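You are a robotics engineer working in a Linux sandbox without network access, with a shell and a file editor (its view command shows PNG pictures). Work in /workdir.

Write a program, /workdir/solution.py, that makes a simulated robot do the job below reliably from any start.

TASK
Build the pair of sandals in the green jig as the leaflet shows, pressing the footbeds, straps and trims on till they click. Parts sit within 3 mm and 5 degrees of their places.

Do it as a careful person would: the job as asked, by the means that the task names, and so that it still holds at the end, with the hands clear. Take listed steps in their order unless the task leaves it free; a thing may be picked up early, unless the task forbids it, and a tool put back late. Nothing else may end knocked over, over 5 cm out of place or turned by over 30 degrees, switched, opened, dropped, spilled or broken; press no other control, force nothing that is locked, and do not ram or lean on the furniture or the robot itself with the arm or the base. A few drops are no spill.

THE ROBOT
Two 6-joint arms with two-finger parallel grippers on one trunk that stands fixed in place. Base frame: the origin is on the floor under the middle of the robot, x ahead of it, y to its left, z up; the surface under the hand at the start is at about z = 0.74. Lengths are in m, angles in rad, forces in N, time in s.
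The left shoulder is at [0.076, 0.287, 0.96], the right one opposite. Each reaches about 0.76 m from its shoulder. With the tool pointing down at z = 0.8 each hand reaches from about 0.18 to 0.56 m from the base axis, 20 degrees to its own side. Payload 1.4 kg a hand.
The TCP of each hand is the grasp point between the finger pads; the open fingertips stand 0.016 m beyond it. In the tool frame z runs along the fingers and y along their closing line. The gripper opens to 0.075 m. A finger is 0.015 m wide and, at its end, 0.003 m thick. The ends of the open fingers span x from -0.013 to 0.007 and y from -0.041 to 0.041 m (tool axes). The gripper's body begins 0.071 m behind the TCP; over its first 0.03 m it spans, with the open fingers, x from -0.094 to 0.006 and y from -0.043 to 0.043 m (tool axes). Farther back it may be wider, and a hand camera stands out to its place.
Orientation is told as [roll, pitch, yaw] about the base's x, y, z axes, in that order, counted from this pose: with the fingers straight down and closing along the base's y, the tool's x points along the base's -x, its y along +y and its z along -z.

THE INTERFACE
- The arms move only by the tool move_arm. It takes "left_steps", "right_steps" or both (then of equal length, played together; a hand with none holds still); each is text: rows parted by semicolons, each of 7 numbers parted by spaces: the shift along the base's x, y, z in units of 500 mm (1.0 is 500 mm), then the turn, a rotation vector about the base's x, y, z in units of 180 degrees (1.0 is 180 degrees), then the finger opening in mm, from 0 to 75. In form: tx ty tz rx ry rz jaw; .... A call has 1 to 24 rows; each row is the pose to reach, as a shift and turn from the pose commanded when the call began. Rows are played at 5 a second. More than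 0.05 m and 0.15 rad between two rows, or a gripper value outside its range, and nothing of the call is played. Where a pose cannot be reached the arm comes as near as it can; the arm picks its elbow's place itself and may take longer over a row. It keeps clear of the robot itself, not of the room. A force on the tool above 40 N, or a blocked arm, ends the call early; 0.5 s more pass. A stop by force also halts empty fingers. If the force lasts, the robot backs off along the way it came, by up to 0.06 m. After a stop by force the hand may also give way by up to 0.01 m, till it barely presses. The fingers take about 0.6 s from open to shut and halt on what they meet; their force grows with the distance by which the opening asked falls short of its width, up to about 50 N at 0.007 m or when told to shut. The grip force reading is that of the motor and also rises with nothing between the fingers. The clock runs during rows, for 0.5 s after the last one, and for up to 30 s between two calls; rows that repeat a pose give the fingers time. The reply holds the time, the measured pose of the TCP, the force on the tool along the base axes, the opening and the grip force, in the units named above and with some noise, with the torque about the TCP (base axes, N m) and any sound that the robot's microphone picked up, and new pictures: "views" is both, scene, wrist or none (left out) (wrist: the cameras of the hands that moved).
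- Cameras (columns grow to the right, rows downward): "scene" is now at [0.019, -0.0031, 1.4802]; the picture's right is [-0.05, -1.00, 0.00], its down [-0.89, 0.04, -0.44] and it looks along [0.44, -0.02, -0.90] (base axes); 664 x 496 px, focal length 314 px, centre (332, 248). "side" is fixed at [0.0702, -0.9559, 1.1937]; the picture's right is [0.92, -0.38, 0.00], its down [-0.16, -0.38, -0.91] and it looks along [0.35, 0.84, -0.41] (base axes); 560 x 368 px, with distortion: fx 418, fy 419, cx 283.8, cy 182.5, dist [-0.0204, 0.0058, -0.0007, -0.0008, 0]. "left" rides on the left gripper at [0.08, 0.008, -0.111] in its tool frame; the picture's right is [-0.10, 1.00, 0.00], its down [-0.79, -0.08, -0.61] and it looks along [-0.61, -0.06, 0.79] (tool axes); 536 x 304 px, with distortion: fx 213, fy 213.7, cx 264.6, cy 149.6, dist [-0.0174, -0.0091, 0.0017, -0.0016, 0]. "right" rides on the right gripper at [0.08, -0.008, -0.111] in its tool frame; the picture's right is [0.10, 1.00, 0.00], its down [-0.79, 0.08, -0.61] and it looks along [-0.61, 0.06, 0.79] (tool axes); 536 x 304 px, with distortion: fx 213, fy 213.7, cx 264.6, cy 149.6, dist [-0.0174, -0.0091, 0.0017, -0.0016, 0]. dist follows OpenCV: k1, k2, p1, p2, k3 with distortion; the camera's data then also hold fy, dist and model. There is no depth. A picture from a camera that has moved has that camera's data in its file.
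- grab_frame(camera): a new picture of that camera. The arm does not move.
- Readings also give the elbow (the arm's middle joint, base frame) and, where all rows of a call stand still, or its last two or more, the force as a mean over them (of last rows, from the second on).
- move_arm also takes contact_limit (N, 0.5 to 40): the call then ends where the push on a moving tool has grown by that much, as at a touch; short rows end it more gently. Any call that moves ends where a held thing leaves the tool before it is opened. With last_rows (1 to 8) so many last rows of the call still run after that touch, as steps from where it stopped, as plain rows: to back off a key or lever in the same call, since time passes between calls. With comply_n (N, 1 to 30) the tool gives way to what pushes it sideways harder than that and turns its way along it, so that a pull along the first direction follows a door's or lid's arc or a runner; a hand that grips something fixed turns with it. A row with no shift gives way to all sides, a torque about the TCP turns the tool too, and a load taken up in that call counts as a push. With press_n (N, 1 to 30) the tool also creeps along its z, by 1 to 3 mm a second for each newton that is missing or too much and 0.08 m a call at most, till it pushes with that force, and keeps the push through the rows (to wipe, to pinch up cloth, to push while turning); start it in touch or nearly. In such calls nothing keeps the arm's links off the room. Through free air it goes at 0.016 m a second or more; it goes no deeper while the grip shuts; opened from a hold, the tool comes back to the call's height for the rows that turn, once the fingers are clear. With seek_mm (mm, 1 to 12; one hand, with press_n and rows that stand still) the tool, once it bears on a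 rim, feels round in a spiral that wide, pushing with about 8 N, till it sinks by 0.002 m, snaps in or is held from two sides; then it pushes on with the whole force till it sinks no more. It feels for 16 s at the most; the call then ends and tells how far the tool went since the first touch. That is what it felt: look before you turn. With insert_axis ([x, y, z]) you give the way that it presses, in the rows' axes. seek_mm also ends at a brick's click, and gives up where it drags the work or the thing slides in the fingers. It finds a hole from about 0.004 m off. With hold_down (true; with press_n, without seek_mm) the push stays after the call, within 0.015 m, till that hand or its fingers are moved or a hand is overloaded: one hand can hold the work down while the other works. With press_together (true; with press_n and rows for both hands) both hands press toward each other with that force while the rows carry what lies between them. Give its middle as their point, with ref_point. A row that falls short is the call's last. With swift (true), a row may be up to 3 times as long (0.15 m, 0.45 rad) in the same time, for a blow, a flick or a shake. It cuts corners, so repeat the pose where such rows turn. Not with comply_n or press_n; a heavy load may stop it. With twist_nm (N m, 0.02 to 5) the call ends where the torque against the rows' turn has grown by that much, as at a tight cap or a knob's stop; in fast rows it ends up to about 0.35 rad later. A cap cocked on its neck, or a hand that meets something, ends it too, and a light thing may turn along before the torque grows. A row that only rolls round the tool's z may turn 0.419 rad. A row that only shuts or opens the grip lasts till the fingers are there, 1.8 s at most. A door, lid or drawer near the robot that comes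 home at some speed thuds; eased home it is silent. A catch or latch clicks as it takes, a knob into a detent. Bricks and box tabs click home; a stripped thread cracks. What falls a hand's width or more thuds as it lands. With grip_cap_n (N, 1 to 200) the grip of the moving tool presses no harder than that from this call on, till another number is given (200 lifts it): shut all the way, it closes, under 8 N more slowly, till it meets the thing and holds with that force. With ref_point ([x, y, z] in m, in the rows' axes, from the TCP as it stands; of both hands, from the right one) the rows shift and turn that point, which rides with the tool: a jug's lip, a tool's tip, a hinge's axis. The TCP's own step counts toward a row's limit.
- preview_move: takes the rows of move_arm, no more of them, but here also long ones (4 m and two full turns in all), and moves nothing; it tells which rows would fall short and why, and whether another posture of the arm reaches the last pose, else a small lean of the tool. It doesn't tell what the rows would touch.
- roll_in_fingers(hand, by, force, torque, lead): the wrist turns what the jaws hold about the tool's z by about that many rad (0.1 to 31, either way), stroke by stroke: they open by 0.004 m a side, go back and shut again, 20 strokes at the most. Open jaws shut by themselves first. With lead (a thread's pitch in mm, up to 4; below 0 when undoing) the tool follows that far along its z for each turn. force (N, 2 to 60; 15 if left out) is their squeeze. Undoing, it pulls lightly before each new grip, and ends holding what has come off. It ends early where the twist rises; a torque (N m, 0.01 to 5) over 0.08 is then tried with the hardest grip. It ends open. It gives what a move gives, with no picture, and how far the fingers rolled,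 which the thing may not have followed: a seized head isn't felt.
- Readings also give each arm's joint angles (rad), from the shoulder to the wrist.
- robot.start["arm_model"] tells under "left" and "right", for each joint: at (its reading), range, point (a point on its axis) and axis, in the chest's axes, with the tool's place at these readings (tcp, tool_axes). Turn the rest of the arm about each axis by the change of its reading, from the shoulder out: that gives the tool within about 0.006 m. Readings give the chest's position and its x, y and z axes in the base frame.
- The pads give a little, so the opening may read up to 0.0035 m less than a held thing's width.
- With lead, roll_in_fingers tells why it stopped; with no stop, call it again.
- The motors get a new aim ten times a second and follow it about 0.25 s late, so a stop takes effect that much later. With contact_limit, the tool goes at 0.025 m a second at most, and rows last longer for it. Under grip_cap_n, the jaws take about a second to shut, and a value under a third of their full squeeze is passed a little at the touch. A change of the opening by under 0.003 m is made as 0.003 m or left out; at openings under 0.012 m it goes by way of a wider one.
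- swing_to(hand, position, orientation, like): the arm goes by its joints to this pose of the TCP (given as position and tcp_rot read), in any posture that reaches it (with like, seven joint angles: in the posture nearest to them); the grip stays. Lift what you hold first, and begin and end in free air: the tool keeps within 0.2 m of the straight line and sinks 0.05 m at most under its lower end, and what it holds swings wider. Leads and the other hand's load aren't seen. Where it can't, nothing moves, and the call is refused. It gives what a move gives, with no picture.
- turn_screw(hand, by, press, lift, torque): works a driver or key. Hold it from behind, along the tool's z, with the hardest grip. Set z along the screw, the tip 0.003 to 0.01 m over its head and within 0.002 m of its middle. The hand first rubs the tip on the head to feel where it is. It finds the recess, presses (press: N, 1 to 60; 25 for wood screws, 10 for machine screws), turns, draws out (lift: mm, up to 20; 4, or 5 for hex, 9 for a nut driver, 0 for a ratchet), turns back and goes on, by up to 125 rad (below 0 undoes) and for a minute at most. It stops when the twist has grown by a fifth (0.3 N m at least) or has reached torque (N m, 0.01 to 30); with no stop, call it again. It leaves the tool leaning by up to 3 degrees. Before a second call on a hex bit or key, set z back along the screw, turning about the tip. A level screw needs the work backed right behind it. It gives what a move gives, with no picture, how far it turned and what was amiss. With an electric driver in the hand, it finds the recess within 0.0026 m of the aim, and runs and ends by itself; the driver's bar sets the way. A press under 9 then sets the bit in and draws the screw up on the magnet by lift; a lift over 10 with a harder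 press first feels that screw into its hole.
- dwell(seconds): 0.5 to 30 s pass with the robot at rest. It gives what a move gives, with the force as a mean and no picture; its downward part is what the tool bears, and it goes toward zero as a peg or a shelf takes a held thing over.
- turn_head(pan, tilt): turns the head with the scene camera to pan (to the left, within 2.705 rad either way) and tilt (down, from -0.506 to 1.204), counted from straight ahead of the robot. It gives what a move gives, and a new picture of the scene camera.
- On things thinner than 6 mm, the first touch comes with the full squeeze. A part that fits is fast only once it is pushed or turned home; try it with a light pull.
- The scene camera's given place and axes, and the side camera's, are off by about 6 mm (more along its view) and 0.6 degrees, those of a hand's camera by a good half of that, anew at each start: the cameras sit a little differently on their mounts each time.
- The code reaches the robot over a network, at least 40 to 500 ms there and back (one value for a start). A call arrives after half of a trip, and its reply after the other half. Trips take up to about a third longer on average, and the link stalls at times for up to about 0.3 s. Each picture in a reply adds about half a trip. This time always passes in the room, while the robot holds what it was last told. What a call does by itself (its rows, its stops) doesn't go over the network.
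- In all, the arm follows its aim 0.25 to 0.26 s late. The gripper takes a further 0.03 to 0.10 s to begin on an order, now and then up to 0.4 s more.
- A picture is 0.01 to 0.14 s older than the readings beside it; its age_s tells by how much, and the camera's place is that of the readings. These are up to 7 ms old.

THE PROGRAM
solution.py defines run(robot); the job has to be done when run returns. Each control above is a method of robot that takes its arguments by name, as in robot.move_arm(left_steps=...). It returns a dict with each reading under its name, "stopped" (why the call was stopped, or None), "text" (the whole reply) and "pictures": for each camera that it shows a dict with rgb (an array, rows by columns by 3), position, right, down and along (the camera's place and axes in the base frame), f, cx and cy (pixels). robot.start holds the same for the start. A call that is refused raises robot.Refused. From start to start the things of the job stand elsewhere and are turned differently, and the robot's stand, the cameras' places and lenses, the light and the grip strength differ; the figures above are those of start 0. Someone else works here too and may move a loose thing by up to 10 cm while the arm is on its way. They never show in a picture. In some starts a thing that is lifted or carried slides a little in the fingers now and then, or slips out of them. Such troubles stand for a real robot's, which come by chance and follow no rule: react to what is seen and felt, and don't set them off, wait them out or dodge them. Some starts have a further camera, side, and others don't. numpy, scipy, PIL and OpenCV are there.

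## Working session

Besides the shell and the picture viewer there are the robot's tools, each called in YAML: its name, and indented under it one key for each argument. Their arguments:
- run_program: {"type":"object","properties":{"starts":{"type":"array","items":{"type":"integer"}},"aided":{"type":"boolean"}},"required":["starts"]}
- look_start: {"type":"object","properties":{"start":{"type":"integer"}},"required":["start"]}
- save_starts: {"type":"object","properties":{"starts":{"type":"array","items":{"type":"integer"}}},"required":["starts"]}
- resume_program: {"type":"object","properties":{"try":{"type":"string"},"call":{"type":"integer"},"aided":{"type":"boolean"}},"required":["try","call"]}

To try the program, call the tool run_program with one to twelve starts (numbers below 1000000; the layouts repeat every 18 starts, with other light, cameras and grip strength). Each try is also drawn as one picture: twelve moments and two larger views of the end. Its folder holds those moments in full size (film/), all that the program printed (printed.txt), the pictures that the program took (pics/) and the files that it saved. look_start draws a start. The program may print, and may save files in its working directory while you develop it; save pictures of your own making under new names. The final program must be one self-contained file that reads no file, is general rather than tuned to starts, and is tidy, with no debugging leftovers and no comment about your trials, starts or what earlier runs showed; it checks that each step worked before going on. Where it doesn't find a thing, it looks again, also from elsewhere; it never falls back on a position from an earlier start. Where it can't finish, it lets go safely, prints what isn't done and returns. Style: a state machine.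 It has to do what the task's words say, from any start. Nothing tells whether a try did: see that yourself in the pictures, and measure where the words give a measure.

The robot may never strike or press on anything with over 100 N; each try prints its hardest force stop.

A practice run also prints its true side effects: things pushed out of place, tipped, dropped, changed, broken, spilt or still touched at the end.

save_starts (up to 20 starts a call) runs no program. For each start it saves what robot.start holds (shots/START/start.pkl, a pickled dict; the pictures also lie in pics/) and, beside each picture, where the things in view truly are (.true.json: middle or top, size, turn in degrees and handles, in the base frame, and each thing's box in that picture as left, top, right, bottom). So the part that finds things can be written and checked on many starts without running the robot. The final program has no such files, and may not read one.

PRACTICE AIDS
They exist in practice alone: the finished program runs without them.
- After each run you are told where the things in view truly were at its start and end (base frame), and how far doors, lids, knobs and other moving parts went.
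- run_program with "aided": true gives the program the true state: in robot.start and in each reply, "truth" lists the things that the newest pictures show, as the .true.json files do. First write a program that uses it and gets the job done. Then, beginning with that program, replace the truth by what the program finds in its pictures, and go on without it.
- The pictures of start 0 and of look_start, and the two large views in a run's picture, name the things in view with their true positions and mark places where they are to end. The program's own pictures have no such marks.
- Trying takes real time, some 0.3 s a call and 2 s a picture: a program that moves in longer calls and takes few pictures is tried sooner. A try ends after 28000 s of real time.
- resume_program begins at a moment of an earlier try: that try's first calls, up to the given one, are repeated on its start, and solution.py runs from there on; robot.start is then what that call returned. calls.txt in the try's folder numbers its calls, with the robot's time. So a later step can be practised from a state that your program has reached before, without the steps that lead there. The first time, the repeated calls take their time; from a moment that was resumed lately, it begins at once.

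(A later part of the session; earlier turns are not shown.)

```bash
cd /workdir && cat src/j_world.py && cat src/f_finder.py
```

```text
# ---------------------------------------------------------------- what is known of the bench

STOCK = {(kind, side): 1 for kind in SOLE_HEIGHTS for side in SIDES} | {(kind, 1): 2 for kind in (*STRAPS, *TRIMS)}
# The share of a part's edges that a picture must bear out: to trust a pose, and to tell the part from bare bench.
CLEAR = dict.fromkeys(KINDS, 0.5) | dict.fromkeys(TRIMS, 0.35)
PRESENT = dict.fromkeys(SOLE_HEIGHTS, 0.43) | dict.fromkeys(STRAPS, 0.5) | dict.fromkeys(TRIMS, 0.58)


class Hold:
    """A part in a hand, with its pose in the tool's frame as it was taken and as it was last seen."""

    def __init__(self, arm, part, grasp, relative):
        self.arm, self.kind, self.shape, self.grasp = arm, part.kind, part.shape, grasp
        self.taken = self.relative = relative
        self.slid, self.misses = part.stray, []

    @property
    def pose(self):
        return self.arm.tool @ self.relative

    @property
    def body(self):
        return self.shape, self.pose

    @property
    def sight(self):
        """The direction from the part to the hand's camera, in the part's frame."""
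        way = (invert(self.taken) @ self.arm.mount)[:3, 3]
        return way / norm(way)

    @property
    def firm(self):
        width = self.grasp.width
        return max(width - 8 * MM, 0.6 * MM) < self.arm.opening < min(width + 6 * MM, 2.2 * width)

    @property
    def spent(self):
        """Whether the part had better be set down and taken anew."""
        return len(self.misses) >= 6 or self.slid and self.kind in TRIMS

    def best_aim(self):
        """Where the part most likely goes in, given where it has not; its distance from the camera is least sure."""
        points = np.moveaxis(np.mgrid[-24:25, -24:25], 0, -1) * 0.25 * MM
        doubt = (0.8 ** 2 * np.eye(2) + 1.6 ** 2 * np.outer(self.sight[:2], self.sight[:2])) * MM ** 2
        chance = np.exp(-(points @ np.linalg.inv(doubt) * points).sum(-1) / 2)
        for tool in self.misses:
            chance *= 1 - 0.85 * np.exp(-(norm(points - (tool @ self.relative)[:2, 3]) / (1.3 * MM)) ** 4)
        return points.reshape(-1, 2)[ndimage.gaussian_filter(chance, 3).argmax()]

    def missed(self, tool):
        """Notes the tool's pose, told from the part's place; a trim that stands on its post shows its distance."""
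        self.misses.append(tool)
        too_high = (tool @ self.relative)[2, 3] - POST * MM
        if self.kind in TRIMS and abs(too_high) < 3 * MM:
            step = np.clip(too_high / self.sight[2] / (0.5 + len(self.misses)), -3 * MM, 3 * MM)
            self.taken = self.relative = self.relative @ shift(*-step * self.sight)

    def find(self, picture, others=()):
        """Finds the part between the fingers; a trim is too small to show its tilt, and tells its distance only slowly."""
        bodies, others, frame = [(self.shape, SAME)], self.arm.fingers + list(others), self.arm.tool @ self.taken
        doubt = wide = reframe(invert(self.taken)) @ spread((2, 0.7, 2), (1.5, 4, 2))
        if self.kind in TRIMS:
            doubt = spread(1.5, 0.3)
            doubt[:3] -= (0.85 if self.misses else 0.1) * np.outer(self.sight, self.sight) @ doubt[:3]
        found = fit([picture], bodies, frame, doubt, others, shaded=True)
        if found.support < (0.55 if self.kind in TRIMS else 0.65):
            other = hunt(picture, bodies, frame, 3 * wide, 0.7, others, 12, shaded=True)
            if other.support > found.support + 0.15:
                found, self.taken, self.slid = other, invert(self.arm.tool) @ other.pose, True
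        if found.support > CLEAR[self.kind]:
            self.relative = invert(self.arm.tool) @ found.pose
            self.taken = self.relative if self.kind in TRIMS else self.taken
        return found.support > CLEAR[self.kind]


class Workplace:
    """The jig, the parts that lie loose, where lost ones were last, and those that are built in."""

    def __init__(self, arms, picture, jig):
        self.calibration = Calibration(list(arms.values()), jig)
        self.loose, self.lost, self.built = [], {}, {side: [] for side in SIDES}
        self.outsoles = {side: shift(y=side * SANDAL_SPACING * MM) for side in SIDES}
        self.map_bench(picture)

    def map_bench(self, picture):
        self.bench = Bench(picture)
        self.bench.explain(JIG, self.jig)

    @property
    def jig(self):
        return self.calibration.jig

    def place_of(self, kind, side):
        return self.jig @ self.outsoles[side] @ seat(kind)

    def sandal(self, side, kinds=None):
        """The parts of a sandal, in the frame of its outsole."""
        return [(shape_of(kind, side), seat(kind)) for kind in kinds or self.built[side]]

    def work(self, frame=SAME, kinds=None, sides=SIDES):
        """The jig with what is built on it."""
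        return [(JIG, frame)] + [(shape, frame @ self.outsoles[side] @ placement)
                                 for side in sides for shape, placement in self.sandal(side, kinds)]

    def terrain(self, without=(), kinds=None):
        loose = [part.body for part in self.loose if part not in without]
        return Terrain(self.bench.ground, self.work(self.jig, kinds) + loose)

    def on_jig(self, points, margin=0.0):
        return (abs(apply(invert(self.jig), points)[..., :2]) < np.add((0.135, 0.125), margin)).all(-1).any()

    def around(self, part):
        """All that is known to stand on the bench, but for one part."""
        return self.work(self.jig) + [other.body for other in self.loose if other is not part]

    def forget(self, part):
        self.loose = [other for other in self.loose if other is not part]

    def due(self, kind, side):
        """How many such parts are still to be built in."""
        return sum(kind not in self.built[one] for one in ([side] if kind in SOLE_HEIGHTS else SIDES))

    def sides_for(self, part):
        """The sandals that a part may go to; of two like parts, the one more to the left goes to the left."""
        sides = [side for side in ([part.side] if part.kind in SOLE_HEIGHTS else SIDES) if part.kind not in self.built[side]]
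        twins = [other for other in self.loose if other.identity == part.identity and other is not part]
        return [1 if part.centre[1] > twins[0].centre[1] else -1] if twins and len(sides) == 2 else sides

    def missing(self):
        return [identity for identity in STOCK
                if sum(part.identity == identity for part in self.loose) < self.due(*identity)]

    def review_stray(self, picture, part):
        backdrop = Backdrop(picture, self.around(part), self.bench)
        if backdrop.shown(part) < 0.45:
            return part
        again = backdrop.examine(part)
        if again and again.support > 0.75 and part.kind not in TRIMS:
            return again
        found = filter(None, [again, backdrop.find(part.identity, flatten(backdrop.eye, part.centre), 0.04)])
        return max(found, key=lambda part: part.score, default=part if backdrop.novelty(part) > 0.5 else None)

    def review(self, picture, part):
        """A known part as a picture shows it: found again, gone (None), or unchanged where it can't tell."""
        eye, stray = picture.pose[:3, 3], part.stray or self.on_jig(part.points, -12 * MM)
        nearer = [other.body for other in self.loose if norm(other.centre - eye) < norm(part.centre - eye)]
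        view = picture if stray else picture.without(nearer + self.work(self.jig)[1:])
        shown = view.shows(part.points).mean()
        if shown < 0.4 or view.grain(part.centre) > max(1.1 * part.grain, 1.3 * MM):
            return part
        if stray:
            return self.review_stray(picture, part)
        again = examine(view, part, 5)
        if again.score > -0.06 or again.support > 0.7:
            return again
        edges = fit([view], [(part.shape, SAME)], part.pose, upright_spread(part.pose, (4, 4, 0.1), (0.1, 0.1, 4)),
                    count=200, shaded=True)
        if edges.support > PRESENT[part.kind] and again.grain < 1.3 * MM:
            return Part(*part.identity, edges.pose, 0, again.grain)
        return part if again.score > -0.15 or again.support > 0.55 or shown < 0.6 else None

    def observe(self, picture, centres, wanted=None):
        """Checks the known loose parts, and looks for others around these points."""
        before, due = self.loose, [identity for identity in STOCK if self.due(*identity)]
        known = list(filter(None, [self.review(picture, part) for part in before]))
        found = [part for part in find_parts(picture, wanted or due, centres) if not self.on_jig(part.centre)]
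        strays = [part for part in known if part.stray and not any(map(part.agrees, found))]
        found = [part for part in found if not any(map(part.overlaps, strays))]
        for part in found:
            part.stray = part.kind in TRIMS and part.identity in self.lost and not any(map(part.overlaps, before))
        unsure = [part for part in known if part.stray or part in before
                  and any(part.identity == new.identity and part.overlaps(new) and new.grain < 1.3 * part.grain for new in found)]
        merged = strays + distinct([part for part in found + known if part not in unsure])
        self.loose = [part for identity in due
                      for part in [part for part in merged if part.identity == identity][:self.due(*identity)]]
        for part in self.loose:
            self.bench.explain(*part.body)

    def rummage(self, picture):
        """Looks for lost parts, on whatever and in whatever way they may have come to lie."""
        for identity in self.missing():
            if identity in self.lost:
                self.loose += filter(None, [Backdrop(picture, self.around(None), self.bench).find(identity, self.lost[identity])])

    def locate(self, arm, picture, others=()):
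        """Sets a hand's pose right by how its camera sees the jig; returns whether it did."""
        calibration, arm.local = self.calibration, SAME
        picture.pose = arm.tool @ arm.mount
        before = arm.fingers + [(shape, arm.tool @ relative) for shape, relative in others]
        if sum(sighting[0] is arm for sighting in calibration.sightings) < 2:
            found = hunt(picture, self.work(), self.jig, calibration.doubt(arm) * 1.5, 0.7, before)
        else:
            found = fit([picture], self.work(), self.jig, calibration.doubt(arm) * 3, before, count=700)
        if found.support < 0.5 or found.length < 100:
            return False
        seen = invert(arm.tool) @ found.pose
        calibration.add(arm, picture, found)
        arm.local = self.jig @ invert(seen) @ invert(arm.tool)
        picture.pose = arm.tool @ arm.mount
        return True

    def find_sandal(self, picture, side, others):
        """Follows the little play that a sandal has between the jig's pins."""
        found = fit([picture], self.sandal(side), self.jig @ self.outsoles[side], spread((1.2, 0.6, 0.01), (0.01, 0.01, 0.4)),
                    self.work(self.jig, sides=[-side]) + others, count=500)
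        if found.support > 0.5:
            self.outsoles[side] = invert(self.jig) @ found.pose


class Pilot:
    """Takes the hands through free space."""

    def __init__(self, rig):
        self.rig, self.terrain, self.hold = rig, Terrain(Terrain.BARE, []), None
        self.random = np.random.default_rng(0)
        self.parked = set()

    def shortfall(self, arm, postures):
        """By how much each posture lacks a wide berth."""
        balls, lacks = arm.balls(postures), [0.015 - berth(arm.side, postures, arm.jaw or arm.opening)]
        other = self.rig.arms[-arm.side]
        near = other.balls(other.joints)
        if self.hold:
            load = carry(self.hold.relative, skin(self.hold.shape, 20 * MM))
            if self.hold.arm is arm:
                load = carry(arm.base @ chain(arm.side, postures + arm.errors[0])[0], load)
                balls = np.concatenate([balls, load], -2)
                lacks.append(0.015 - stand_gap(load, 0.06))
            else:
                near = np.vstack([near, carry(other.tool, load)])
        if other.side in self.parked:
            near = near[:10]
        return np.maximum(np.max([*lacks, 0.025 - gaps(balls, near), -self.terrain.clearance(balls, 0.014, 0.025)], 0), 0)

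    def best_path(self, arm, paths):
        paths = np.array(paths)
        paths[:, 1:-1] = np.clip(paths[:, 1:-1], np.maximum(LOWEST + 0.05, (-9, -9, STRAIGHT_ELBOW + 0.45, -9, -9, -9)),
                                 HIGHEST - 0.05)
        costs = []
        for path in paths:
            lengths = norm(np.diff(path, axis=0) * (1, 1, 1, 0.5, 0.5, 0.3))
            postures = np.vstack([np.linspace(a, b, int(length / 0.04) + 2) for a, b, length in zip(path, path[1:], lengths)])
            lack = self.shortfall(arm, postures)
            costs.append((lengths.sum() + 100 * lack.max() + 10 * lack.sum(), lack.max() - max(lack[0], lack[-1])))
        best = np.argmin(np.array(costs)[:, 0])
        return paths[best], costs[best][1]

    def travel(self, arm, tool):
        arm.local = SAME
        ends, goal = np.array([arm.tool, tool]), arm.joints_for(tool)
        paths = []
        for rise, least in itertools.product((0, 0.03, 0.07, 0.12, 0.18), (0, 0.25)):
            raised = ends.copy()
            raised[:, 0, 3] = np.where(abs(ends[:, 1, 3]) < STAND[1, 1], np.maximum(ends[:, 0, 3], least), ends[:, 0, 3])
            raised[:, 2, 3] = np.maximum(ends[:, 2, 3], ends[:, 2, 3].min() + rise)
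            first, last = map(arm.joints_for, raised)
            paths.append(np.array([arm.joints, first, (first + last) / 2, last, goal]))
        path, lack = self.best_path(arm, paths)
        for width in (0.4, 0.25, 0.15):
            if lack > 2 * MM:
                detours = self.random.normal(size=(40, 5, 6)) * width * np.array([0, 0.25, 1, 0.25, 0])[:, None]
                path, lack = self.best_path(arm, [path, *paths, *(path + detours)])
        self.parked.discard(arm.side)
        self.rig.sweep(arm, [arm.aim_for(posture) for posture in path[1:]])
        self.rig.arrive(arm)

    def park(self, arm):
        if arm.side not in self.parked:
            self.travel(arm, PARKED[arm.side])
            self.parked.add(arm.side)

    def outlooks(self, arm, points, spare, count=1500):
        """Free poses of a hand over the bench, and which of the points its camera has close in view from each."""
        low, high = (-1.2, 0.18, 0.86, -1.8, -0.45, -0.35), (1.2, 0.5, 1.05, 1.8, 0.8, 0.35)
        tools = np.array([shift(*LINKS[0, :2] * (1, arm.side)) @ turn(z=azimuth) @ shift(radius, 0, height) @ turn(z=yaw)
                          @ turn(roll, -tilt) @ DOWNWARD
                          for azimuth, radius, height, yaw, tilt, roll in self.random.uniform(low, high, (count, 6))])
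        tools = tools[Space(self.rig.arms, self.terrain).cost(arm, tools, WIDEST, spare=spare) < 2.5]
        view, shown = copy.copy(arm.view), []
        for tool in tools:
            view.pose = tool @ arm.mount
            eye = view.pose[:3, 3]
            shown.append(view.shows(points, 12) & (norm(points - eye) < 0.36) & ~behind_stand(eye, points - (0.015, 0, 0)))
        return tools, np.array(shown).reshape(len(tools), len(points))


# ---------------------------------------------------------------- finding parts on the bench

WHITENING = np.array([[0.3, 0.4, 0.3], [2.5, -2.5, 0], [0, 1.8, -1.8]], np.float32)
SHADOW = (-0.45, -0.48, -0.5, 0)
PASS_MARKS = dict(zip(KINDS, (0.62, 0.6, 0.62, 0.62, 0.58, 0.62, 0.6, 0.5, 0.68)))


def logarithm(colours):
    return np.log(colours).astype(np.float32) @ WHITENING.T


def blur(image, width):
    return cv2.GaussianBlur(image, (0, 0), max(width, 0.1), borderType=cv2.BORDER_REPLICATE)


def flatten(eye, points):
    """The spots of the bench that these points hide from an eye."""
    return eye[:2] + (points - eye)[..., :2] * (eye[2] - TABLE) / np.maximum(eye[2] - points[..., 2:], 0.02)


def sixteenths(pixels):
    """Pixels as OpenCV draws them on a canvas of twice the size."""
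    return np.ascontiguousarray(np.rint((2 * pixels + 0.5) * 16), np.int32)


def paint(canvas, shape, placement, eye, pixels):
    """Draws by how much a shape's shades differ from the bench, and its cover, with its points at these pixels."""
    corners = apply(placement, shape.points)[shape.faces]
    facing = ((shape.normals @ placement[:3, :3].T) * (eye - corners[:, 0])).sum(1) > 0
    order = np.flatnonzero(facing)[np.argsort(corners[facing, :, 2].mean(1))]
    shades = np.c_[shape.shades(placement, eye)[order] - 1, np.ones(len(order))]
    for triangle, shade in zip(sixteenths(pixels)[shape.faces[order]], shades.tolist()):
        cv2.fillConvexPoly(canvas, triangle, shade, cv2.LINE_8, 4)


class Overhead:
    """A square patch of a picture laid flat on the bench, with slow changes of light taken out."""

    HALO = 8 * MM

    def __init__(self, picture, centre, size, pitch):
        self.eye, self.centre, self.pitch, self.size = picture.pose[:3, 3], centre, pitch, size
        steps = (np.arange(size) - size // 2) * pitch
        self.corner = np.asarray(centre) + steps[0]
        x, y = np.meshgrid(steps + centre[0], steps + centre[1])
        local = apply(invert(picture.pose), np.stack([x, y, np.full_like(x, TABLE)], -1))
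        pixels = picture.pixels(local)
        valid = (picture.sees(pixels) & (local[..., 2] > 0.03)).astype(np.float32)
        middle = size // 2
        grain = pitch / np.sqrt(abs(np.linalg.det([pixels[middle + 1, middle] - pixels[middle, middle],
                                                   pixels[middle, middle + 1] - pixels[middle, middle]])) + 1e-6)
        self.softness = np.hypot(min(0.7 * grain / pitch, 3), 0.7)
        self.seen = valid.mean()
        colours = blur(logarithm(picture.sample(pixels) + 8), 0.7) * valid[..., None]
        detail = colours - blur(colours, self.HALO / pitch) * (valid / (blur(valid, self.HALO / pitch) + 1e-6))[..., None]
        self.spectra = self.transform(detail, (detail ** 2).sum(-1), valid)

    def transform(self, *layers):
        return fft.rfft2(np.moveaxis(np.dstack(layers), -1, 0), (self.size, self.size))

    def template(self, shape, placement):
        """How the part would look here, the zone that tells of it, and the corner of both."""
        points = apply(placement, shape.points)
        flat = flatten(self.eye, points)
        margin = 0.5 * self.HALO + 2 * self.pitch
        both = np.vstack([flat, points[:, :2]])
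        corner = both.min(0) - margin
        size = np.clip((both.max(0) + margin - corner) / self.pitch + 1, 1, self.size).astype(int)
        canvas = np.zeros((2 * size[1], 2 * size[0], 4), np.float32)
        below = sixteenths((points[:, :2] - corner) / self.pitch)
        for triangle in below[shape.faces[shape.normals @ placement[2, :3] > 0.1]]:
            cv2.fillConvexPoly(canvas, triangle, SHADOW, cv2.LINE_8, 4)
        canvas = blur(canvas, 3 * MM / self.pitch)
        paint(canvas, shape, placement, self.eye, (flat - corner) / self.pitch)
        canvas = cv2.resize(canvas, tuple(size.tolist()), interpolation=cv2.INTER_AREA)
        colours = logarithm(1 + 0.92 * blur(canvas[..., :3], self.softness))
        detail = colours - cv2.GaussianBlur(colours, (0, 0), self.HALO / self.pitch, borderType=cv2.BORDER_CONSTANT)
        zone = np.minimum(blur(canvas[..., 3], 0.25 * margin / self.pitch + 0.5) * 5, 1)
        return detail, zone, corner

    def match(self, shape, placement):
        """Slides the part over the patch: the likeness (1 at best) at each place, and the first place's shift."""
        detail, zone, corner = self.template(shape, placement)
        own = (detail ** 2).sum(-1) * zone
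        products = self.spectra * self.transform(detail * zone[..., None], zone, 0.6 * own).conj()
        shared, total = fft.irfft2([products[:-2].sum(0), products[-2:].sum(0)], (self.size, self.size))
        rows, columns = self.size + 1 - np.array(zone.shape)
        return (2 * shared / (total + 0.4 * own.sum()))[:rows, :columns], self.corner - corner


def stances(kind):
    """The ways in which a part rests on the bench, each with the turn after which it looks the same."""
    if kind in STRAPS:
        lying = shift(z=STRAPS[kind].band / 2 * MM) @ turn(y=np.pi / 2) @ shift(z=-STRAPS[kind].crown / 2 * MM)
        return [(lying, 2 * np.pi), (np.eye(4), np.pi)]
    return [(np.eye(4), 2 * np.pi / SYMMETRY[kind])]


def tumbles(kind):
    """The further ways in which a trim may rest once it has fallen: upside down, or on its edge."""
    for way in (turn(x=np.pi), turn(y=np.pi / 2), turn(x=np.pi / 2)):
        points = apply(way, shape_of(kind, 1).points)
        yield shift(*-(points.min(0) + points.max(0))[:2] / 2, -points[:, 2].min()) @ way


def leaning(kind, ups):
    """By what angle a part is off its nearest stance, with each of these directions of its frame pointing up."""
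    due = np.array([(stance @ symmetry)[2, :3] for stance, _ in stances(kind) for symmetry in symmetries(kind)])
    return np.arccos(np.clip(ups @ due.T, -1, 1)).min(-1)


@dataclass(eq=False)
class Part:
    """A loose part; a stray one does not simply lie on the bench, but on, under or against something."""
    kind: str
    side: int
    pose: np.ndarray
    score: float = 0.0
    grain: float = 0.0
    support: float = 0.0
    stray: bool = False

    @property
    def identity(self):
        return self.kind, self.side

    @property
    def shape(self):
        return shape_of(self.kind, self.side)

    @property
    def body(self):
        return self.shape, self.pose

    @property
    def points(self):
        return apply(self.pose, self.shape.points)

    @property
    def centre(self):
        return (self.points.min(0) + self.points.max(0)) / 2

    def crowds(self, other):
        """Whether another part is too close for fingers to come between."""
        return other is not self and gaps(*(carry(part.pose, skin(part.shape, 14 * MM)) for part in (self, other))) < 0.03

    def agrees(self, other):
        """Whether two sightings are of one part in one pose."""
        return (self.identity == other.identity and self.overlaps(other)
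                and norm(misfit(self.kind, self.pose, other.pose)[3:]) < (25 if self.kind in TRIMS else 7) * DEG)

    def overlaps(self, other):
        hulls = [cv2.convexHull(part.points[:, :2].astype(np.float32) / MM) for part in (self, other)]
        return cv2.intersectConvexConvex(*hulls)[0] > 0.25 * min(map(cv2.contourArea, hulls))


def patch_for(kind):
    """The size and the pitch of the patches in which such a part is looked for."""
    return (120, 4 * MM) if kind in SOLE_HEIGHTS else (144, 2 * MM)


def matches(view, identity, stance, period):
    """The two places of a patch at which a part looks best, for each of its turns."""
    shape = shape_of(*identity)
    count = int(np.ceil(period * shape.radius / (3.6 * view.pitch)))
    for yaw in np.arange(count if view.seen > 0.02 else 0) * period / count:
        placement = shift(*view.centre, TABLE) @ turn(z=yaw) @ stance
        likeness, first = view.match(shape, placement)
        parallax = 1 - 0.65 * (apply(placement, shape.points)[:, 2].max() - TABLE) / (view.eye[2] - TABLE)
        for _ in range(2):
            best, place = cv2.minMaxLoc(likeness)[1::2]
            if best > 0.3:
                yield Part(*identity, shift(*(first + np.array(place) * view.pitch) * parallax) @ placement, best)
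            cv2.circle(likeness, place, int(min(shape.radius, 0.04) / view.pitch), 0, -1)


def candidates(picture, wanted, centre):
    """The likeliest places of each wanted (kind, side) within about 0.1 m of a point on the bench."""
    views = {patch: Overhead(picture, centre, *patch) for patch in {patch_for(kind) for kind, _ in wanted}}
    return [part for kind, side in wanted for way in stances(kind)
            for part in distinct(matches(views[patch_for(kind)], (kind, side), *way))[:3]]


def tiles(picture):
    """Points that divide what a picture shows of the bench into patches, each seen from about one direction."""
    height = picture.pose[2, 3] - TABLE
    spacing = np.clip(0.3 * height, 0.08, 0.16)
    centres = np.mgrid[0.15:0.75:spacing, -0.72:0.65:spacing].reshape(2, -1).T + spacing / 2
    nearby = level(centres, TABLE)[:, None] + level(circle(0.45 * spacing, corners=6), 0)
    return centres[picture.shows(nearby).any(1) & (norm(centres - picture.pose[:2, 3]) < max(1.35 * height, 0.3))]


def distinct(parts):
    kept = []
    for part in sorted(parts, key=lambda part: -part.score + 40 * part.grain):
        if not any(part.overlaps(other) for other in kept):
            kept.append(part)
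    return kept


def examine(picture, part, leeway=1.6):
    """Fits a part's edges, and rates it by these and by its likeness; above 0 is a pass."""
    leeway += 40 * (part.centre[2] - TABLE)
    doubt = upright_spread(part.pose, (leeway, leeway, 0.1), (0.1, 0.1, 4))
    found = fit([picture], [(part.shape, SAME)], part.pose, doubt, count=150)
    better = Part(part.kind, part.side, found.pose, grain=picture.grain(part.centre), support=found.support)
    flat = np.vstack([flatten(picture.pose[:3, 3], better.points), better.points[:, :2]])
    pitch = (2 if part.kind in SOLE_HEIGHTS else 1.25) * MM
    size = fft.next_fast_len(min(int((np.ptp(flat, axis=0).max() + 0.04) / pitch), 250), True)
    likeness, first = Overhead(picture, (flat.min(0) + flat.max(0)) / 2, size, pitch).match(part.shape, found.pose)
    column, row = np.maximum(np.rint(-first / pitch).astype(int) - 1, 0)
    better.score = (likeness[row:row + 3, column:column + 3].max(initial=0) + found.support) / 2 - PASS_MARKS[part.kind]
    return better


def find_parts(picture, wanted, centres):
    """The parts that a picture shows near these points on the bench."""
    found = [part for centre in centres for part in candidates(picture, wanted, centre)]
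    found = [examine(picture, part) for identity in wanted
             for part in distinct([part for part in found if part.identity == identity])[:7]]
    return distinct([part for part in found if picture.shows(part.points).mean() > 0.4
                     and part.score > (0.1 if part.kind in TRIMS and part.grain > 1.8 * MM else 0)])
```

```bash
cd /workdir && cat src/h_space.py && cat x/tap.py && cat x/t3.py
```

```text
# ---------------------------------------------------------------- free space

# The robot keeps these balls of its fingers and hands (x, y, z, radius) out of the box around its stand.
FINGER_GUARDS = np.array([(1.5, 10, 0, 5), (1, 11, -28, 8), (-84, 24, -70, 7)])
HAND_GUARDS = np.array([(72, 0, -133, 16), (-16, 31, -61, 25), (-16, -31, -61, 25), (-68, 40, -72, 17),
                        (-68, -40, -72, 17), (-29, 0, -145, 30)])
STAND = np.array([(-0.3, -0.43, 0.807), (0.172, 0.43, 0.872)])
STAND_SKIN = np.mgrid[0.052:0.173:0.02, -0.43:0.431:0.005, 0.807:0.873:0.065].reshape(3, -1).T
HOVER = 0.05
PARKED = {side: shift(0.12, 0.6 * side, 1.0) @ turn(z=1.3 * side) @ DOWNWARD for side in SIDES}


def hovering(tools, height=HOVER):
    """Poses this far above others; near the robot's stand, a hand that leans away from it backs off along its fingers."""
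    along, place = tools[..., :3, 2], tools[..., :3, 3]
    leaning = (place[..., 0] < 0.26) & (abs(place[..., 1]) < 0.5) & (along[..., 0] < 0) & (along[..., 2] < -0.55)
    raised = tools.copy()
    raised[..., :3, 3] += height * np.where(leaning[..., None], along / np.minimum(along[..., 2:], -0.55), (0, 0, 1))
    return raised


def row_of(start, end, radius, count):
    return np.c_[np.linspace(start, end, count), np.full(count, radius)]


def hand_balls(opening):
    """The hand as balls (x, y, z, radius) in the tool's frame, for one or many openings."""
    finger = np.vstack([row_of((-3.4, 1.5, 14.3), (4.2, 1.5, 14.3), 1.5, 3), row_of((-8, 2, 8), (3.7, 2, 8), 2, 3),
                        row_of((-13, 2.6, 2), (3, 2.6, 2), 2.6, 3), row_of((-19, 3.2, -6), (3, 3.2, -6), 3, 3),
                        row_of((-27, 5, -15), (2, 5, -15), 4, 4), row_of((-34, 7.5, -26), (0, 7.5, -26), 6, 4),
                        row_of((-44, 10, -40), (-2, 10, -40), 8, 4), row_of((-83, 12, -60), (-4, 12, -58), 10, 6)])
    rest = np.vstack([*(row_of((-76, y, -86), (-12, y, -86), 22, 3) for y in (-26, 0, 26)),
                      row_of((-44, 0, -120), (-44, 0, -210), 38, 3), row_of((5, 0, -123), (55, 0, -123), 14, 3),
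                      (87, 0, -121, 25)])
    return opened(finger, rest, opening)


def opened(finger, rest, opening):
    balls = np.vstack([finger, finger * (1, -1, 1, 1), rest]) * MM
    travel = np.outer(np.repeat((0.5, -0.5, 0), (len(finger), len(finger), len(rest))), (0, 1, 0, 0))
    return balls + np.multiply.outer(opening, travel)


def carry(poses, balls):
    """Balls moved by each of many poses."""
    centres = balls[..., :3] @ np.swapaxes(poses[..., :3, :3], -1, -2) + poses[..., None, :3, 3]
    return np.concatenate([centres, np.broadcast_to(balls[..., 3:], (*centres.shape[:-1], 1))], -1)


def link_balls(side, joints):
    """The upper arm, the forearm and the wrist's motors as balls."""
    _, places, axes = chain(side, joints)
    centres = np.concatenate([np.linspace(places[..., 0, :], places[..., 2, :], 5, axis=-2),
                              np.linspace(places[..., 2, :], places[..., 3, :], 5, axis=-2)[..., 1:, :],
                              places[..., 4:5, :] + 0.045 * axes[..., 4:5, :]], -2)
    return np.concatenate([centres, np.full((*centres.shape[:-1], 1), 0.045)], -1)


def gaps(first, second):
    """The least gap between two sets of balls; either may hold many sets."""
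    a, b = first[..., :3], second[..., :3]
    squares = (a * a).sum(-1)[..., None] + (b * b).sum(-1)[..., None, :] - 2 * a @ np.swapaxes(b, -1, -2)
    return (np.sqrt(np.maximum(squares, 0)) - first[..., 3:] - second[..., None, :, 3]).min((-1, -2))


def stand_gap(balls, rim=0.0):
    beyond = np.maximum(STAND[0] - balls[..., :3], balls[..., :3] - STAND[1] - (0, 0, rim))
    return (norm(np.maximum(beyond, 0)) - balls[..., 3]).min(-1)


def behind_stand(eye, points):
    """Which of these points on the bench the robot's stand hides from an eye above it."""
    shares = (STAND[:, 2:] - points[:, 2]) / (eye[2] - points[:, 2])
    return (abs(points + shares[..., None] * (eye - points))[..., :2] < STAND[1, :2]).all(-1).any(0)


def berth(side, joints, opening):
    """How clear the hand is of the robot's stand, and its camera of the shoulder."""
    tools, places, _ = chain(side, joints)
    balls = carry(tools, opened(FINGER_GUARDS, HAND_GUARDS, opening))
    shoulder = 0.8 * places[..., 0, :] + 0.2 * places[..., 2, :]
    return np.minimum(stand_gap(balls), norm(balls[..., 2 * len(FINGER_GUARDS), :3] - shoulder) - 0.088)


@functools.cache
def skin(shape, pitch):
    """Points all over a shape, about `pitch` apart, as balls of no size."""
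    random, corners = np.random.default_rng(0), shape.points[shape.faces]
    areas = norm(np.cross(corners[:, 1] - corners[:, 0], corners[:, 2] - corners[:, 0]))
    faces = random.choice(len(areas), int(4 * areas.sum() / pitch ** 2) + 100, p=areas / areas.sum())
    points = np.vstack([shape.points, np.einsum("nk,nkc->nc", random.dirichlet((1, 1, 1), len(faces)), corners[faces])])
    return np.pad(points[np.unique(np.floor(points / pitch), axis=0, return_index=True)[1]], ((0, 0), (0, 1)))


class Terrain:
    """The height of all that stands on the bench, widened by several margins."""

    PITCH, CORNER, SIZE = 2.5 * MM, np.array([0.0, -0.9]), (360, 720)
    BARE = np.full(SIZE, TABLE, np.float32)
    MARGINS = np.array([1, 2, 3, 4, 6, 8, 11, 15, 20, 26, 33])

    def __init__(self, ground, bodies):
        heights = ground.copy()
        for shape, placement in bodies:
            corners = apply(placement, shape.points)[shape.faces]
            cells = np.rint((corners[..., :2] - self.CORNER) / self.PITCH * 16).astype(np.int32)[..., ::-1].copy()
            tops = corners[..., 2].max(1)
            layer = np.zeros_like(heights)
            for face in np.argsort(tops):
                cv2.fillConvexPoly(layer, cells[face], tops[face], cv2.LINE_8, 4)
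            heights = np.maximum(heights, layer)
        levels = []
        for step in range(1, self.MARGINS[-1] + 1):
            heights = cv2.dilate(heights, cv2.getStructuringElement(cv2.MORPH_CROSS if step % 2 else 0, (3, 3)))
            if step in self.MARGINS:
                levels.append(heights)
        self.levels = np.array(levels)

    @classmethod
    def cells(cls, points):
        index = np.rint((points[..., :2] - cls.CORNER) / cls.PITCH).astype(int)
        return tuple(np.moveaxis(np.clip(index, 0, np.subtract(cls.SIZE, 1)), -1, 0))

    @classmethod
    def grid(cls):
        cells = np.stack(np.indices(cls.SIZE), -1) * cls.PITCH + cls.CORNER
        return np.dstack([cells, np.full(cls.SIZE, TABLE)])

    def clearance(self, balls, beside, below):
        """How far each set of balls may sink before one comes within these margins of something."""
        wanted = (balls[..., 3] + beside) / self.PITCH - 0.5
        level = np.minimum(np.searchsorted(self.MARGINS, wanted), len(self.MARGINS) - 1)
        return (balls[..., 2] - balls[..., 3] - below - self.levels[(level, *self.cells(balls))]).min(-1)


class Bench:
    """Where the bench is bare, and how tall the strange things on it may be, from the head's picture."""

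    LEAN = 15 * DEG

    def __init__(self, picture):
        self.picture = picture
        colours = logarithm(blur(picture.rgb, 1.5) + 8)
        grid = Terrain.grid()
        pixels = np.clip(np.rint(picture.project(grid)), 0, picture.size - 1).astype(int)
        middle = colours[pixels[120:280, 160:560, 1], pixels[120:280, 160:560, 0]].reshape(-1, 3)
        self.colour = np.median(middle, 0)
        change = colours - self.colour
        bare = (norm(change[..., 1:]) < 0.25) & (abs(change[..., 0] + 0.1) < 0.4)
        bare = ndimage.binary_opening(bare, iterations=3)
        labels = ndimage.label(bare)[0]
        self.strange = (labels != np.bincount(labels[bare]).argmax()).astype(np.uint8)
        outline = cv2.convexHull(np.argwhere(self.strange[pixels[..., 1], pixels[..., 0]] == 0)[:, ::-1].astype(np.int32))
        self.area = cv2.fillConvexPoly(np.zeros(Terrain.SIZE, np.uint8), outline, 1)
        self.inner = cv2.erode(self.area, np.ones((13, 13), np.uint8))
        self.heights = None

    def explain(self, shape, placement):
        """Takes a known thing out of the strange ones."""
        hull = cv2.convexHull(np.rint(self.picture.project(apply(placement, shape.points))).astype(np.int32))
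        cv2.fillConvexPoly(self.strange, hull, 0)
        cv2.polylines(self.strange, [hull], True, 0, 15)
        self.heights = None

    @property
    def free(self):
        return (self.ground <= Terrain.BARE + 1 * MM) & (self.area > 0)

    @property
    def ground(self):
        """A strange thing is taken to be as tall as its outline allows, and to lean back like a leaflet."""
        if self.heights is None:
            strange = ndimage.binary_opening(self.strange, iterations=3)
            self.heights = Terrain.BARE.copy()
            cells = np.nonzero(self.inner)
            points = Terrain.grid()[cells]
            for height in TABLE + np.arange(1, 27) * 0.01:
                u, v = np.clip(np.rint(self.picture.project(points)), 0, self.picture.size - 1).astype(int).T
                cells, points = tuple(index[strange[v, u]] for index in cells), points[strange[v, u]]
                self.heights[cells] = points[:, 2] = height
            slope = (Terrain.grid()[..., 0] / np.tan(self.LEAN)).astype(np.float32)
            self.heights = np.minimum.accumulate(self.heights - slope) + slope
        return self.heights


def find_jig(picture):
    """The jig's pose from the patch of the head's picture that differs from the bench as its green does, or None."""
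    grid = Terrain.grid()[80:300:2, 240:480:2] + (0, 0, PLATE * MM)
    change = logarithm(picture.sample(picture.project(grid)) + 8) - Bench(picture).colour
    green = np.exp(-(norm(change - (-0.12, -0.49, -0.36)) / 0.35) ** 2)
    column, row = cv2.minMaxLoc(cv2.blur(green, (54, 50), borderType=cv2.BORDER_CONSTANT))[3]
    found = hunt(picture, [(JIG, SAME)], shift(*grid[row, column]), spread((10, 10, 0.01), (0.01, 0.01, 3)), 0.7)
    return shift(*found.pose[:2, 3], TABLE + PLATE * MM) @ turn(z=heading(found.pose)) if found.support > 0.5 else None

# ---- development wrapper: logs every call, traces states, can replay a log
import pickle,time,os,traceback,resource
np.set_printoptions(precision=1,suppress=True,linewidth=200)
class Tap:
    def __init__(s,robot,folder=None,upto=None):
        s.r=robot;s.Refused=getattr(robot,'Refused',ZeroDivisionError);s.folder=folder
        s.old=pickle.load(open(folder+'/log.pkl','rb'))[:None if upto is None else upto+1] if folder else []
        s.log=[];s.finds=[];s.start=s.keep('start',{},s.load(0) if folder else robot.start);s.clock=0
    def load(s,k):
        o=dict(s.old[k]['o'])
        o['pictures']={c:dict(p,rgb=cv2.imdecode(p['rgb'],1)) for c,p in o.get('pictures',{}).items()}
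        return o
    def keep(s,n,a,o):
        q=dict(o);q['pictures']={c:dict(p,rgb=cv2.imencode('.png',np.asarray(p['rgb']))[1]) for c,p in (o.get('pictures') or {}).items()}
        s.log.append(dict(n=n,a=a,o=q));s.clock=o.get('clock',getattr(s,'clock',0));return o
    def __getattr__(s,n):
        def f(**a):
            k=len(s.log)
            if k<len(s.old):
                if s.old[k]['n']!=n: raise SystemExit('replay diverges at %d: %s, was %s'%(k,n,s.old[k]['n']))
                return s.keep(n,a,s.load(k))
            if s.r is None: raise SystemExit('log ends')
            return s.keep(n,a,getattr(s.r,n)(**a))
        return f
    def save(s): pickle.dump(s.log,open('log.pkl','wb'));pickle.dump(s.finds,open('finds.pkl','wb'))
STATES='survey calibrate search choose approach take inspect rest hand_over align insert press release verify recover finish push drag take_trim lift bring withdraw'.split()
def trace(job,tap,out):
    def say(*a): print('%4d %4.0fs'%(len(tap.log)-1,tap.clock),*a,file=out,flush=True)
    job.say=say
    def wrap(name,f):
        def g():
            t=time.process_time()
            try: return f()
            except Trouble as e: say('!!',name,e);raise
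            finally:
                x=''
                if name in('survey','calibrate','search') and job.place: x='missing '+' '.join(k for k,s in job.place.missing())
                if name=='choose' and job.pick: x=('EARLY ' if job.early else '')+('STRAY ' if job.part.stray else '')+('DRAG ' if any(job.pick.slide) else '')+'w %.0f '%(job.pick.grasp.width*1000)+'%s side %d arm %d at %s tilt %.0f'%(job.part.kind,job.side,job.arm.side,job.part.centre*1000,np.degrees(np.arccos(np.clip(-(job.part.pose@job.pick.grasp.tool)[2,2],-1,1))))
                if name=='inspect' and job.hold and job.step: x='%s w=%.1f'%(job.step.action,job.hold.arm.opening*1000)
                if name=='verify': x='%s'%(misfit(job.part.kind,job.goal,job.part.pose)*1000)
                if name in('insert','press','push'): x='snaps %d'%(job.rig.snaps-job.snaps)
                if name=='choose': x+=' rss %d'%(resource.getrusage(0).ru_maxrss/1024)
                say(name,x,'cpu %.0f'%(time.process_time()-t))
        return g
    for name in STATES:
        if hasattr(job,name): setattr(job,name,wrap(name,getattr(job,name)))
    def spy(obj,name,fmt):
        f=getattr(obj,name)
        def g(*a,**k):
            r=f(*a,**k);say('   ',name,fmt(r,*a));return r
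        setattr(obj,name,g)
    spy(job,'measure',lambda r:'%s aim %s'%(to_vector(r)*1000,job.aim*1000))
    spy(job.rig,'bear_down',lambda r,arm,T,F,*a:'%s snaps %d %s f %s'%(F,job.snapped,offset(T,arm.tool)*1000,arm.force))
    spy(job.rig,'lower',lambda r,arm,T,*a:offset(T,arm.tool)*1000)
    global fit
    find=Backdrop.find
    def found(B,identity,near,*a):
        t=time.process_time();r=find(B,identity,near,*a)
        d={k:v for k,v in B.picture.__dict__.items() if k!='rgb'};d['blocked']=np.packbits(d['blocked'])
        names={id(shape_of(*i)):i for i in STOCK}|{id(shape_of(k,-1)):(k,-1) for k in KINDS}|{id(JIG):'jig'}
        tap.finds.append(dict(call=len(tap.log)-1,P=d,known=[(names[id(s)],T) for s,T in B.known],free=np.packbits(job.place.bench.free),identity=identity,near=near,scope=a,jig=job.place.jig,result=r and r.pose))
        say('    rummage',identity[0],r and '%s tilt %.0f sc %.2f sup %.2f %s'%(r.centre*1000,np.degrees(np.arccos(np.clip(r.pose[2,2],-1,1))),r.score,r.support,{k:round(float(v),2) for k,v in r.info.items()}),'cpu %.0f'%(time.process_time()-t));return r
    Backdrop.find=found
    plain=fit
    def seen(pictures,bodies,frame,doubt,*a,**k):
        r=plain(pictures,bodies,frame,doubt,*a,**k);import sys;who=sys._getframe(1).f_code.co_name
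        if who=='hunt': who='' if sys._getframe(1).f_lineno<hunt.__code__.co_firstlineno+10 else sys._getframe(2).f_code.co_name
        if who not in('','examine'):
            say('    fit',who,'%.2f %d'%(r.support,r.length),to_vector(invert(frame)@r.pose)*1000)
            if HOOK: HOOK(len(tap.log)-1,who,pictures[0],bodies,r,a[0] if a else ())
        return r
    fit=seen
DROPS={};HOOK=None;REPLAY=(None,None);STOP=None
def dropper(job,tap):
    rng=np.random.default_rng(int(abs(tap.start['left_position'][0]+tap.start['right_position'][1]*7)*1e5));travel=job.pilot.travel;play=job.rig.play;count={}
    def t(arm,tool):
        h=job.hold
        if h and h.arm is arm and count.get(h.kind,0)<2 and rng.random()<DROPS.get(h.kind,0):
            count[h.kind]=count.get(h.kind,0)+1
            def p(arm,postures,**o):
                job.rig.play=play;n=max(2,int(len(postures)*rng.uniform(.35,1.05)));w=arm.opening
                play(arm,postures[:n-1],**o);arm.jaw=min(w+.014,WIDEST)
                try: play(arm,(list(postures[n-1:])+[postures[-1]]*3)[:3]);job.rig.grip(arm,WIDEST);job.rig.grip(arm,0)
                except Trouble: pass
                arm.adrift=True;raise Trouble('test drop of the %s at %s'%(h.kind,h.pose[:3,3]*1000))
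            job.rig.play=p
        return travel(arm,tool)
    job.pilot.travel=t
def run(robot):
    tap=Tap(robot,*REPLAY);job=Assembly(tap);trace(job,tap,open('trace.txt','w'))
    if STOP:
        choose=job.choose;job.choose=lambda:job.finish if STOP(job) else choose()
    if DROPS: dropper(job,tap)
    try: job.run()
    finally: tap.save()
TRIMTEST=0
def trimtest(job,tap):
    rng=np.random.default_rng(int(abs(tap.start['left_position'][0]+tap.start['right_position'][1]*7)*1e5));options=job.options;S=dict(n=0,kind=rng.choice(list(TRIMS)),bad=0)
    job.options=lambda kind:(o for o in options(S['kind']) if o[0].kind==S['kind'])
    def bring():
        h=job.hold;arm=h.arm;ts=[t for e in tap.log[-3:] for t in e['o'].get('truth') or [] if norm(np.array(t['centre'])-h.pose[:3,3])<.035]
        job.say('CYCLE',S['n'],h.kind,'setbacks',job.setbacks,'true tilt',ts[-1]['tilt'] if ts else None);S['n']+=1;job.setbacks=0;job.taboos=[]
        if S['n']>TRIMTEST: return job.finish
        J=job.place.jig;space=job.space([]);jig=rng.random()<.3
        tools=np.array([shift(*(apply(J,(rng.uniform(-.14,.05),rng.uniform(-.13,.13),0))[:2] if jig else (rng.uniform(.3,.45),arm.side*rng.uniform(0,.4))),rng.uniform(.79,.86))@turn(z=rng.uniform(-2,2))@turn(y=rng.uniform(-1.1,1.1)*(rng.random()<.8))@DOWNWARD for _ in range(300)])
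        ok=np.isfinite(space.cost(arm,tools,.04,80*DEG,spare=.01));flip=np.array([(t@h.relative)[2,2] for t in tools])
        if not jig: ok&=np.array([not job.place.on_jig(t[:3,3],-.01) for t in tools])
        idx=np.flatnonzero(ok)[:6];job.travel(arm,tools[idx[flip[idx].argmin()]])
        job.rig.grip(arm,arm.opening+.016);job.rig.grip(arm,0);raise Trouble('test drop of the %s at %s'%(h.kind,h.pose[:3,3]*1000))
    def cycle():
        if S['n'] and S['n']%3==0 and S.get('done')!=S['n']:
            h=job.hold;ts=[t for e in tap.log[-3:] for t in e['o'].get('truth') or [] if norm(np.array(t['centre'])-h.pose[:3,3])<.035]
            job.say('CYCLE',S['n'],h.kind,'setbacks',job.setbacks,'true tilt',ts[-1]['tilt'] if ts else None);job.setbacks=0
            S['done']=S['n'];k=list(TRIMS);S['kind']=k[(k.index(h.kind)+1)%3];job.step=job.planner().next_step(h.arm.side,True);job.place.lost={}
            return job.rest if job.step and S['n']<TRIMTEST else job.finish
        return bring()
    job.bring=cycle
_run=run
def run(robot):
    if not TRIMTEST: return _run(robot)
    tap=Tap(robot,*REPLAY);job=Assembly(tap);trace(job,tap,open('trace.txt','w'));trimtest(job,tap)
    try: job.run()
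    finally: tap.save()
# all hypotheses for each close trim sighting -> v/hyp{k}.pkl
from fd import *
def data():
    D=pickle.load(open('/workdir/v/trims.pkl','rb'));out=[];count={}
    for d in D:
        P=d['picture']
        for t in d['things']:
            key=(d['run'],tuple(t['centre']))
            if P.shows(t['at']+np.array([[0,0,0],[.012,0,0],[-.012,0,0],[0,.012,0],[0,-.012,0]])).all() and P.grain(t['at'])<.0012 and count.get(key,0)<(5 if t['tilt']>15 else 2):
                count[key]=count.get(key,0)+1;out.append((d,t))
    return out
def backdrop(d,t):
    P=copy.copy(d['picture']);P.rgb=P.rgb.astype(np.float32)
    known=[(JIG if n=='jig' else shape_of(*n),T) for n,T in d['known']];known=[(s,T) for s,T in known if not(s is shape_of(t['kind'],1) and norm(apply(T,s.middle)-t['at'])<.025)]
    return Backdrop(P,known,types.SimpleNamespace(free=np.unpackbits(d['bench'])[:360*720].reshape(360,720)>0))
if __name__=='__main__':
    out={};k0=int(sys.argv[1])
    for n,(d,t) in enumerate(data()):
        if n%2!=k0: continue
        B=backdrop(d,t);idn=(t['kind'],1);odds=B.odds(t['kind']);cell=Terrain.cells(flatten(B.eye,t['at']))
        try: hs=[B.examine(g) for g in B.guesses(idn,odds,cell)]
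        except Exception as e: print(n,e);continue
        out[n]=[(h.pose,h.support,h.score,h.info) for h in hs if h]
    pickle.dump(out,open('/workdir/v/hyp%d.pkl'%k0,'wb'));print(len(out))
```

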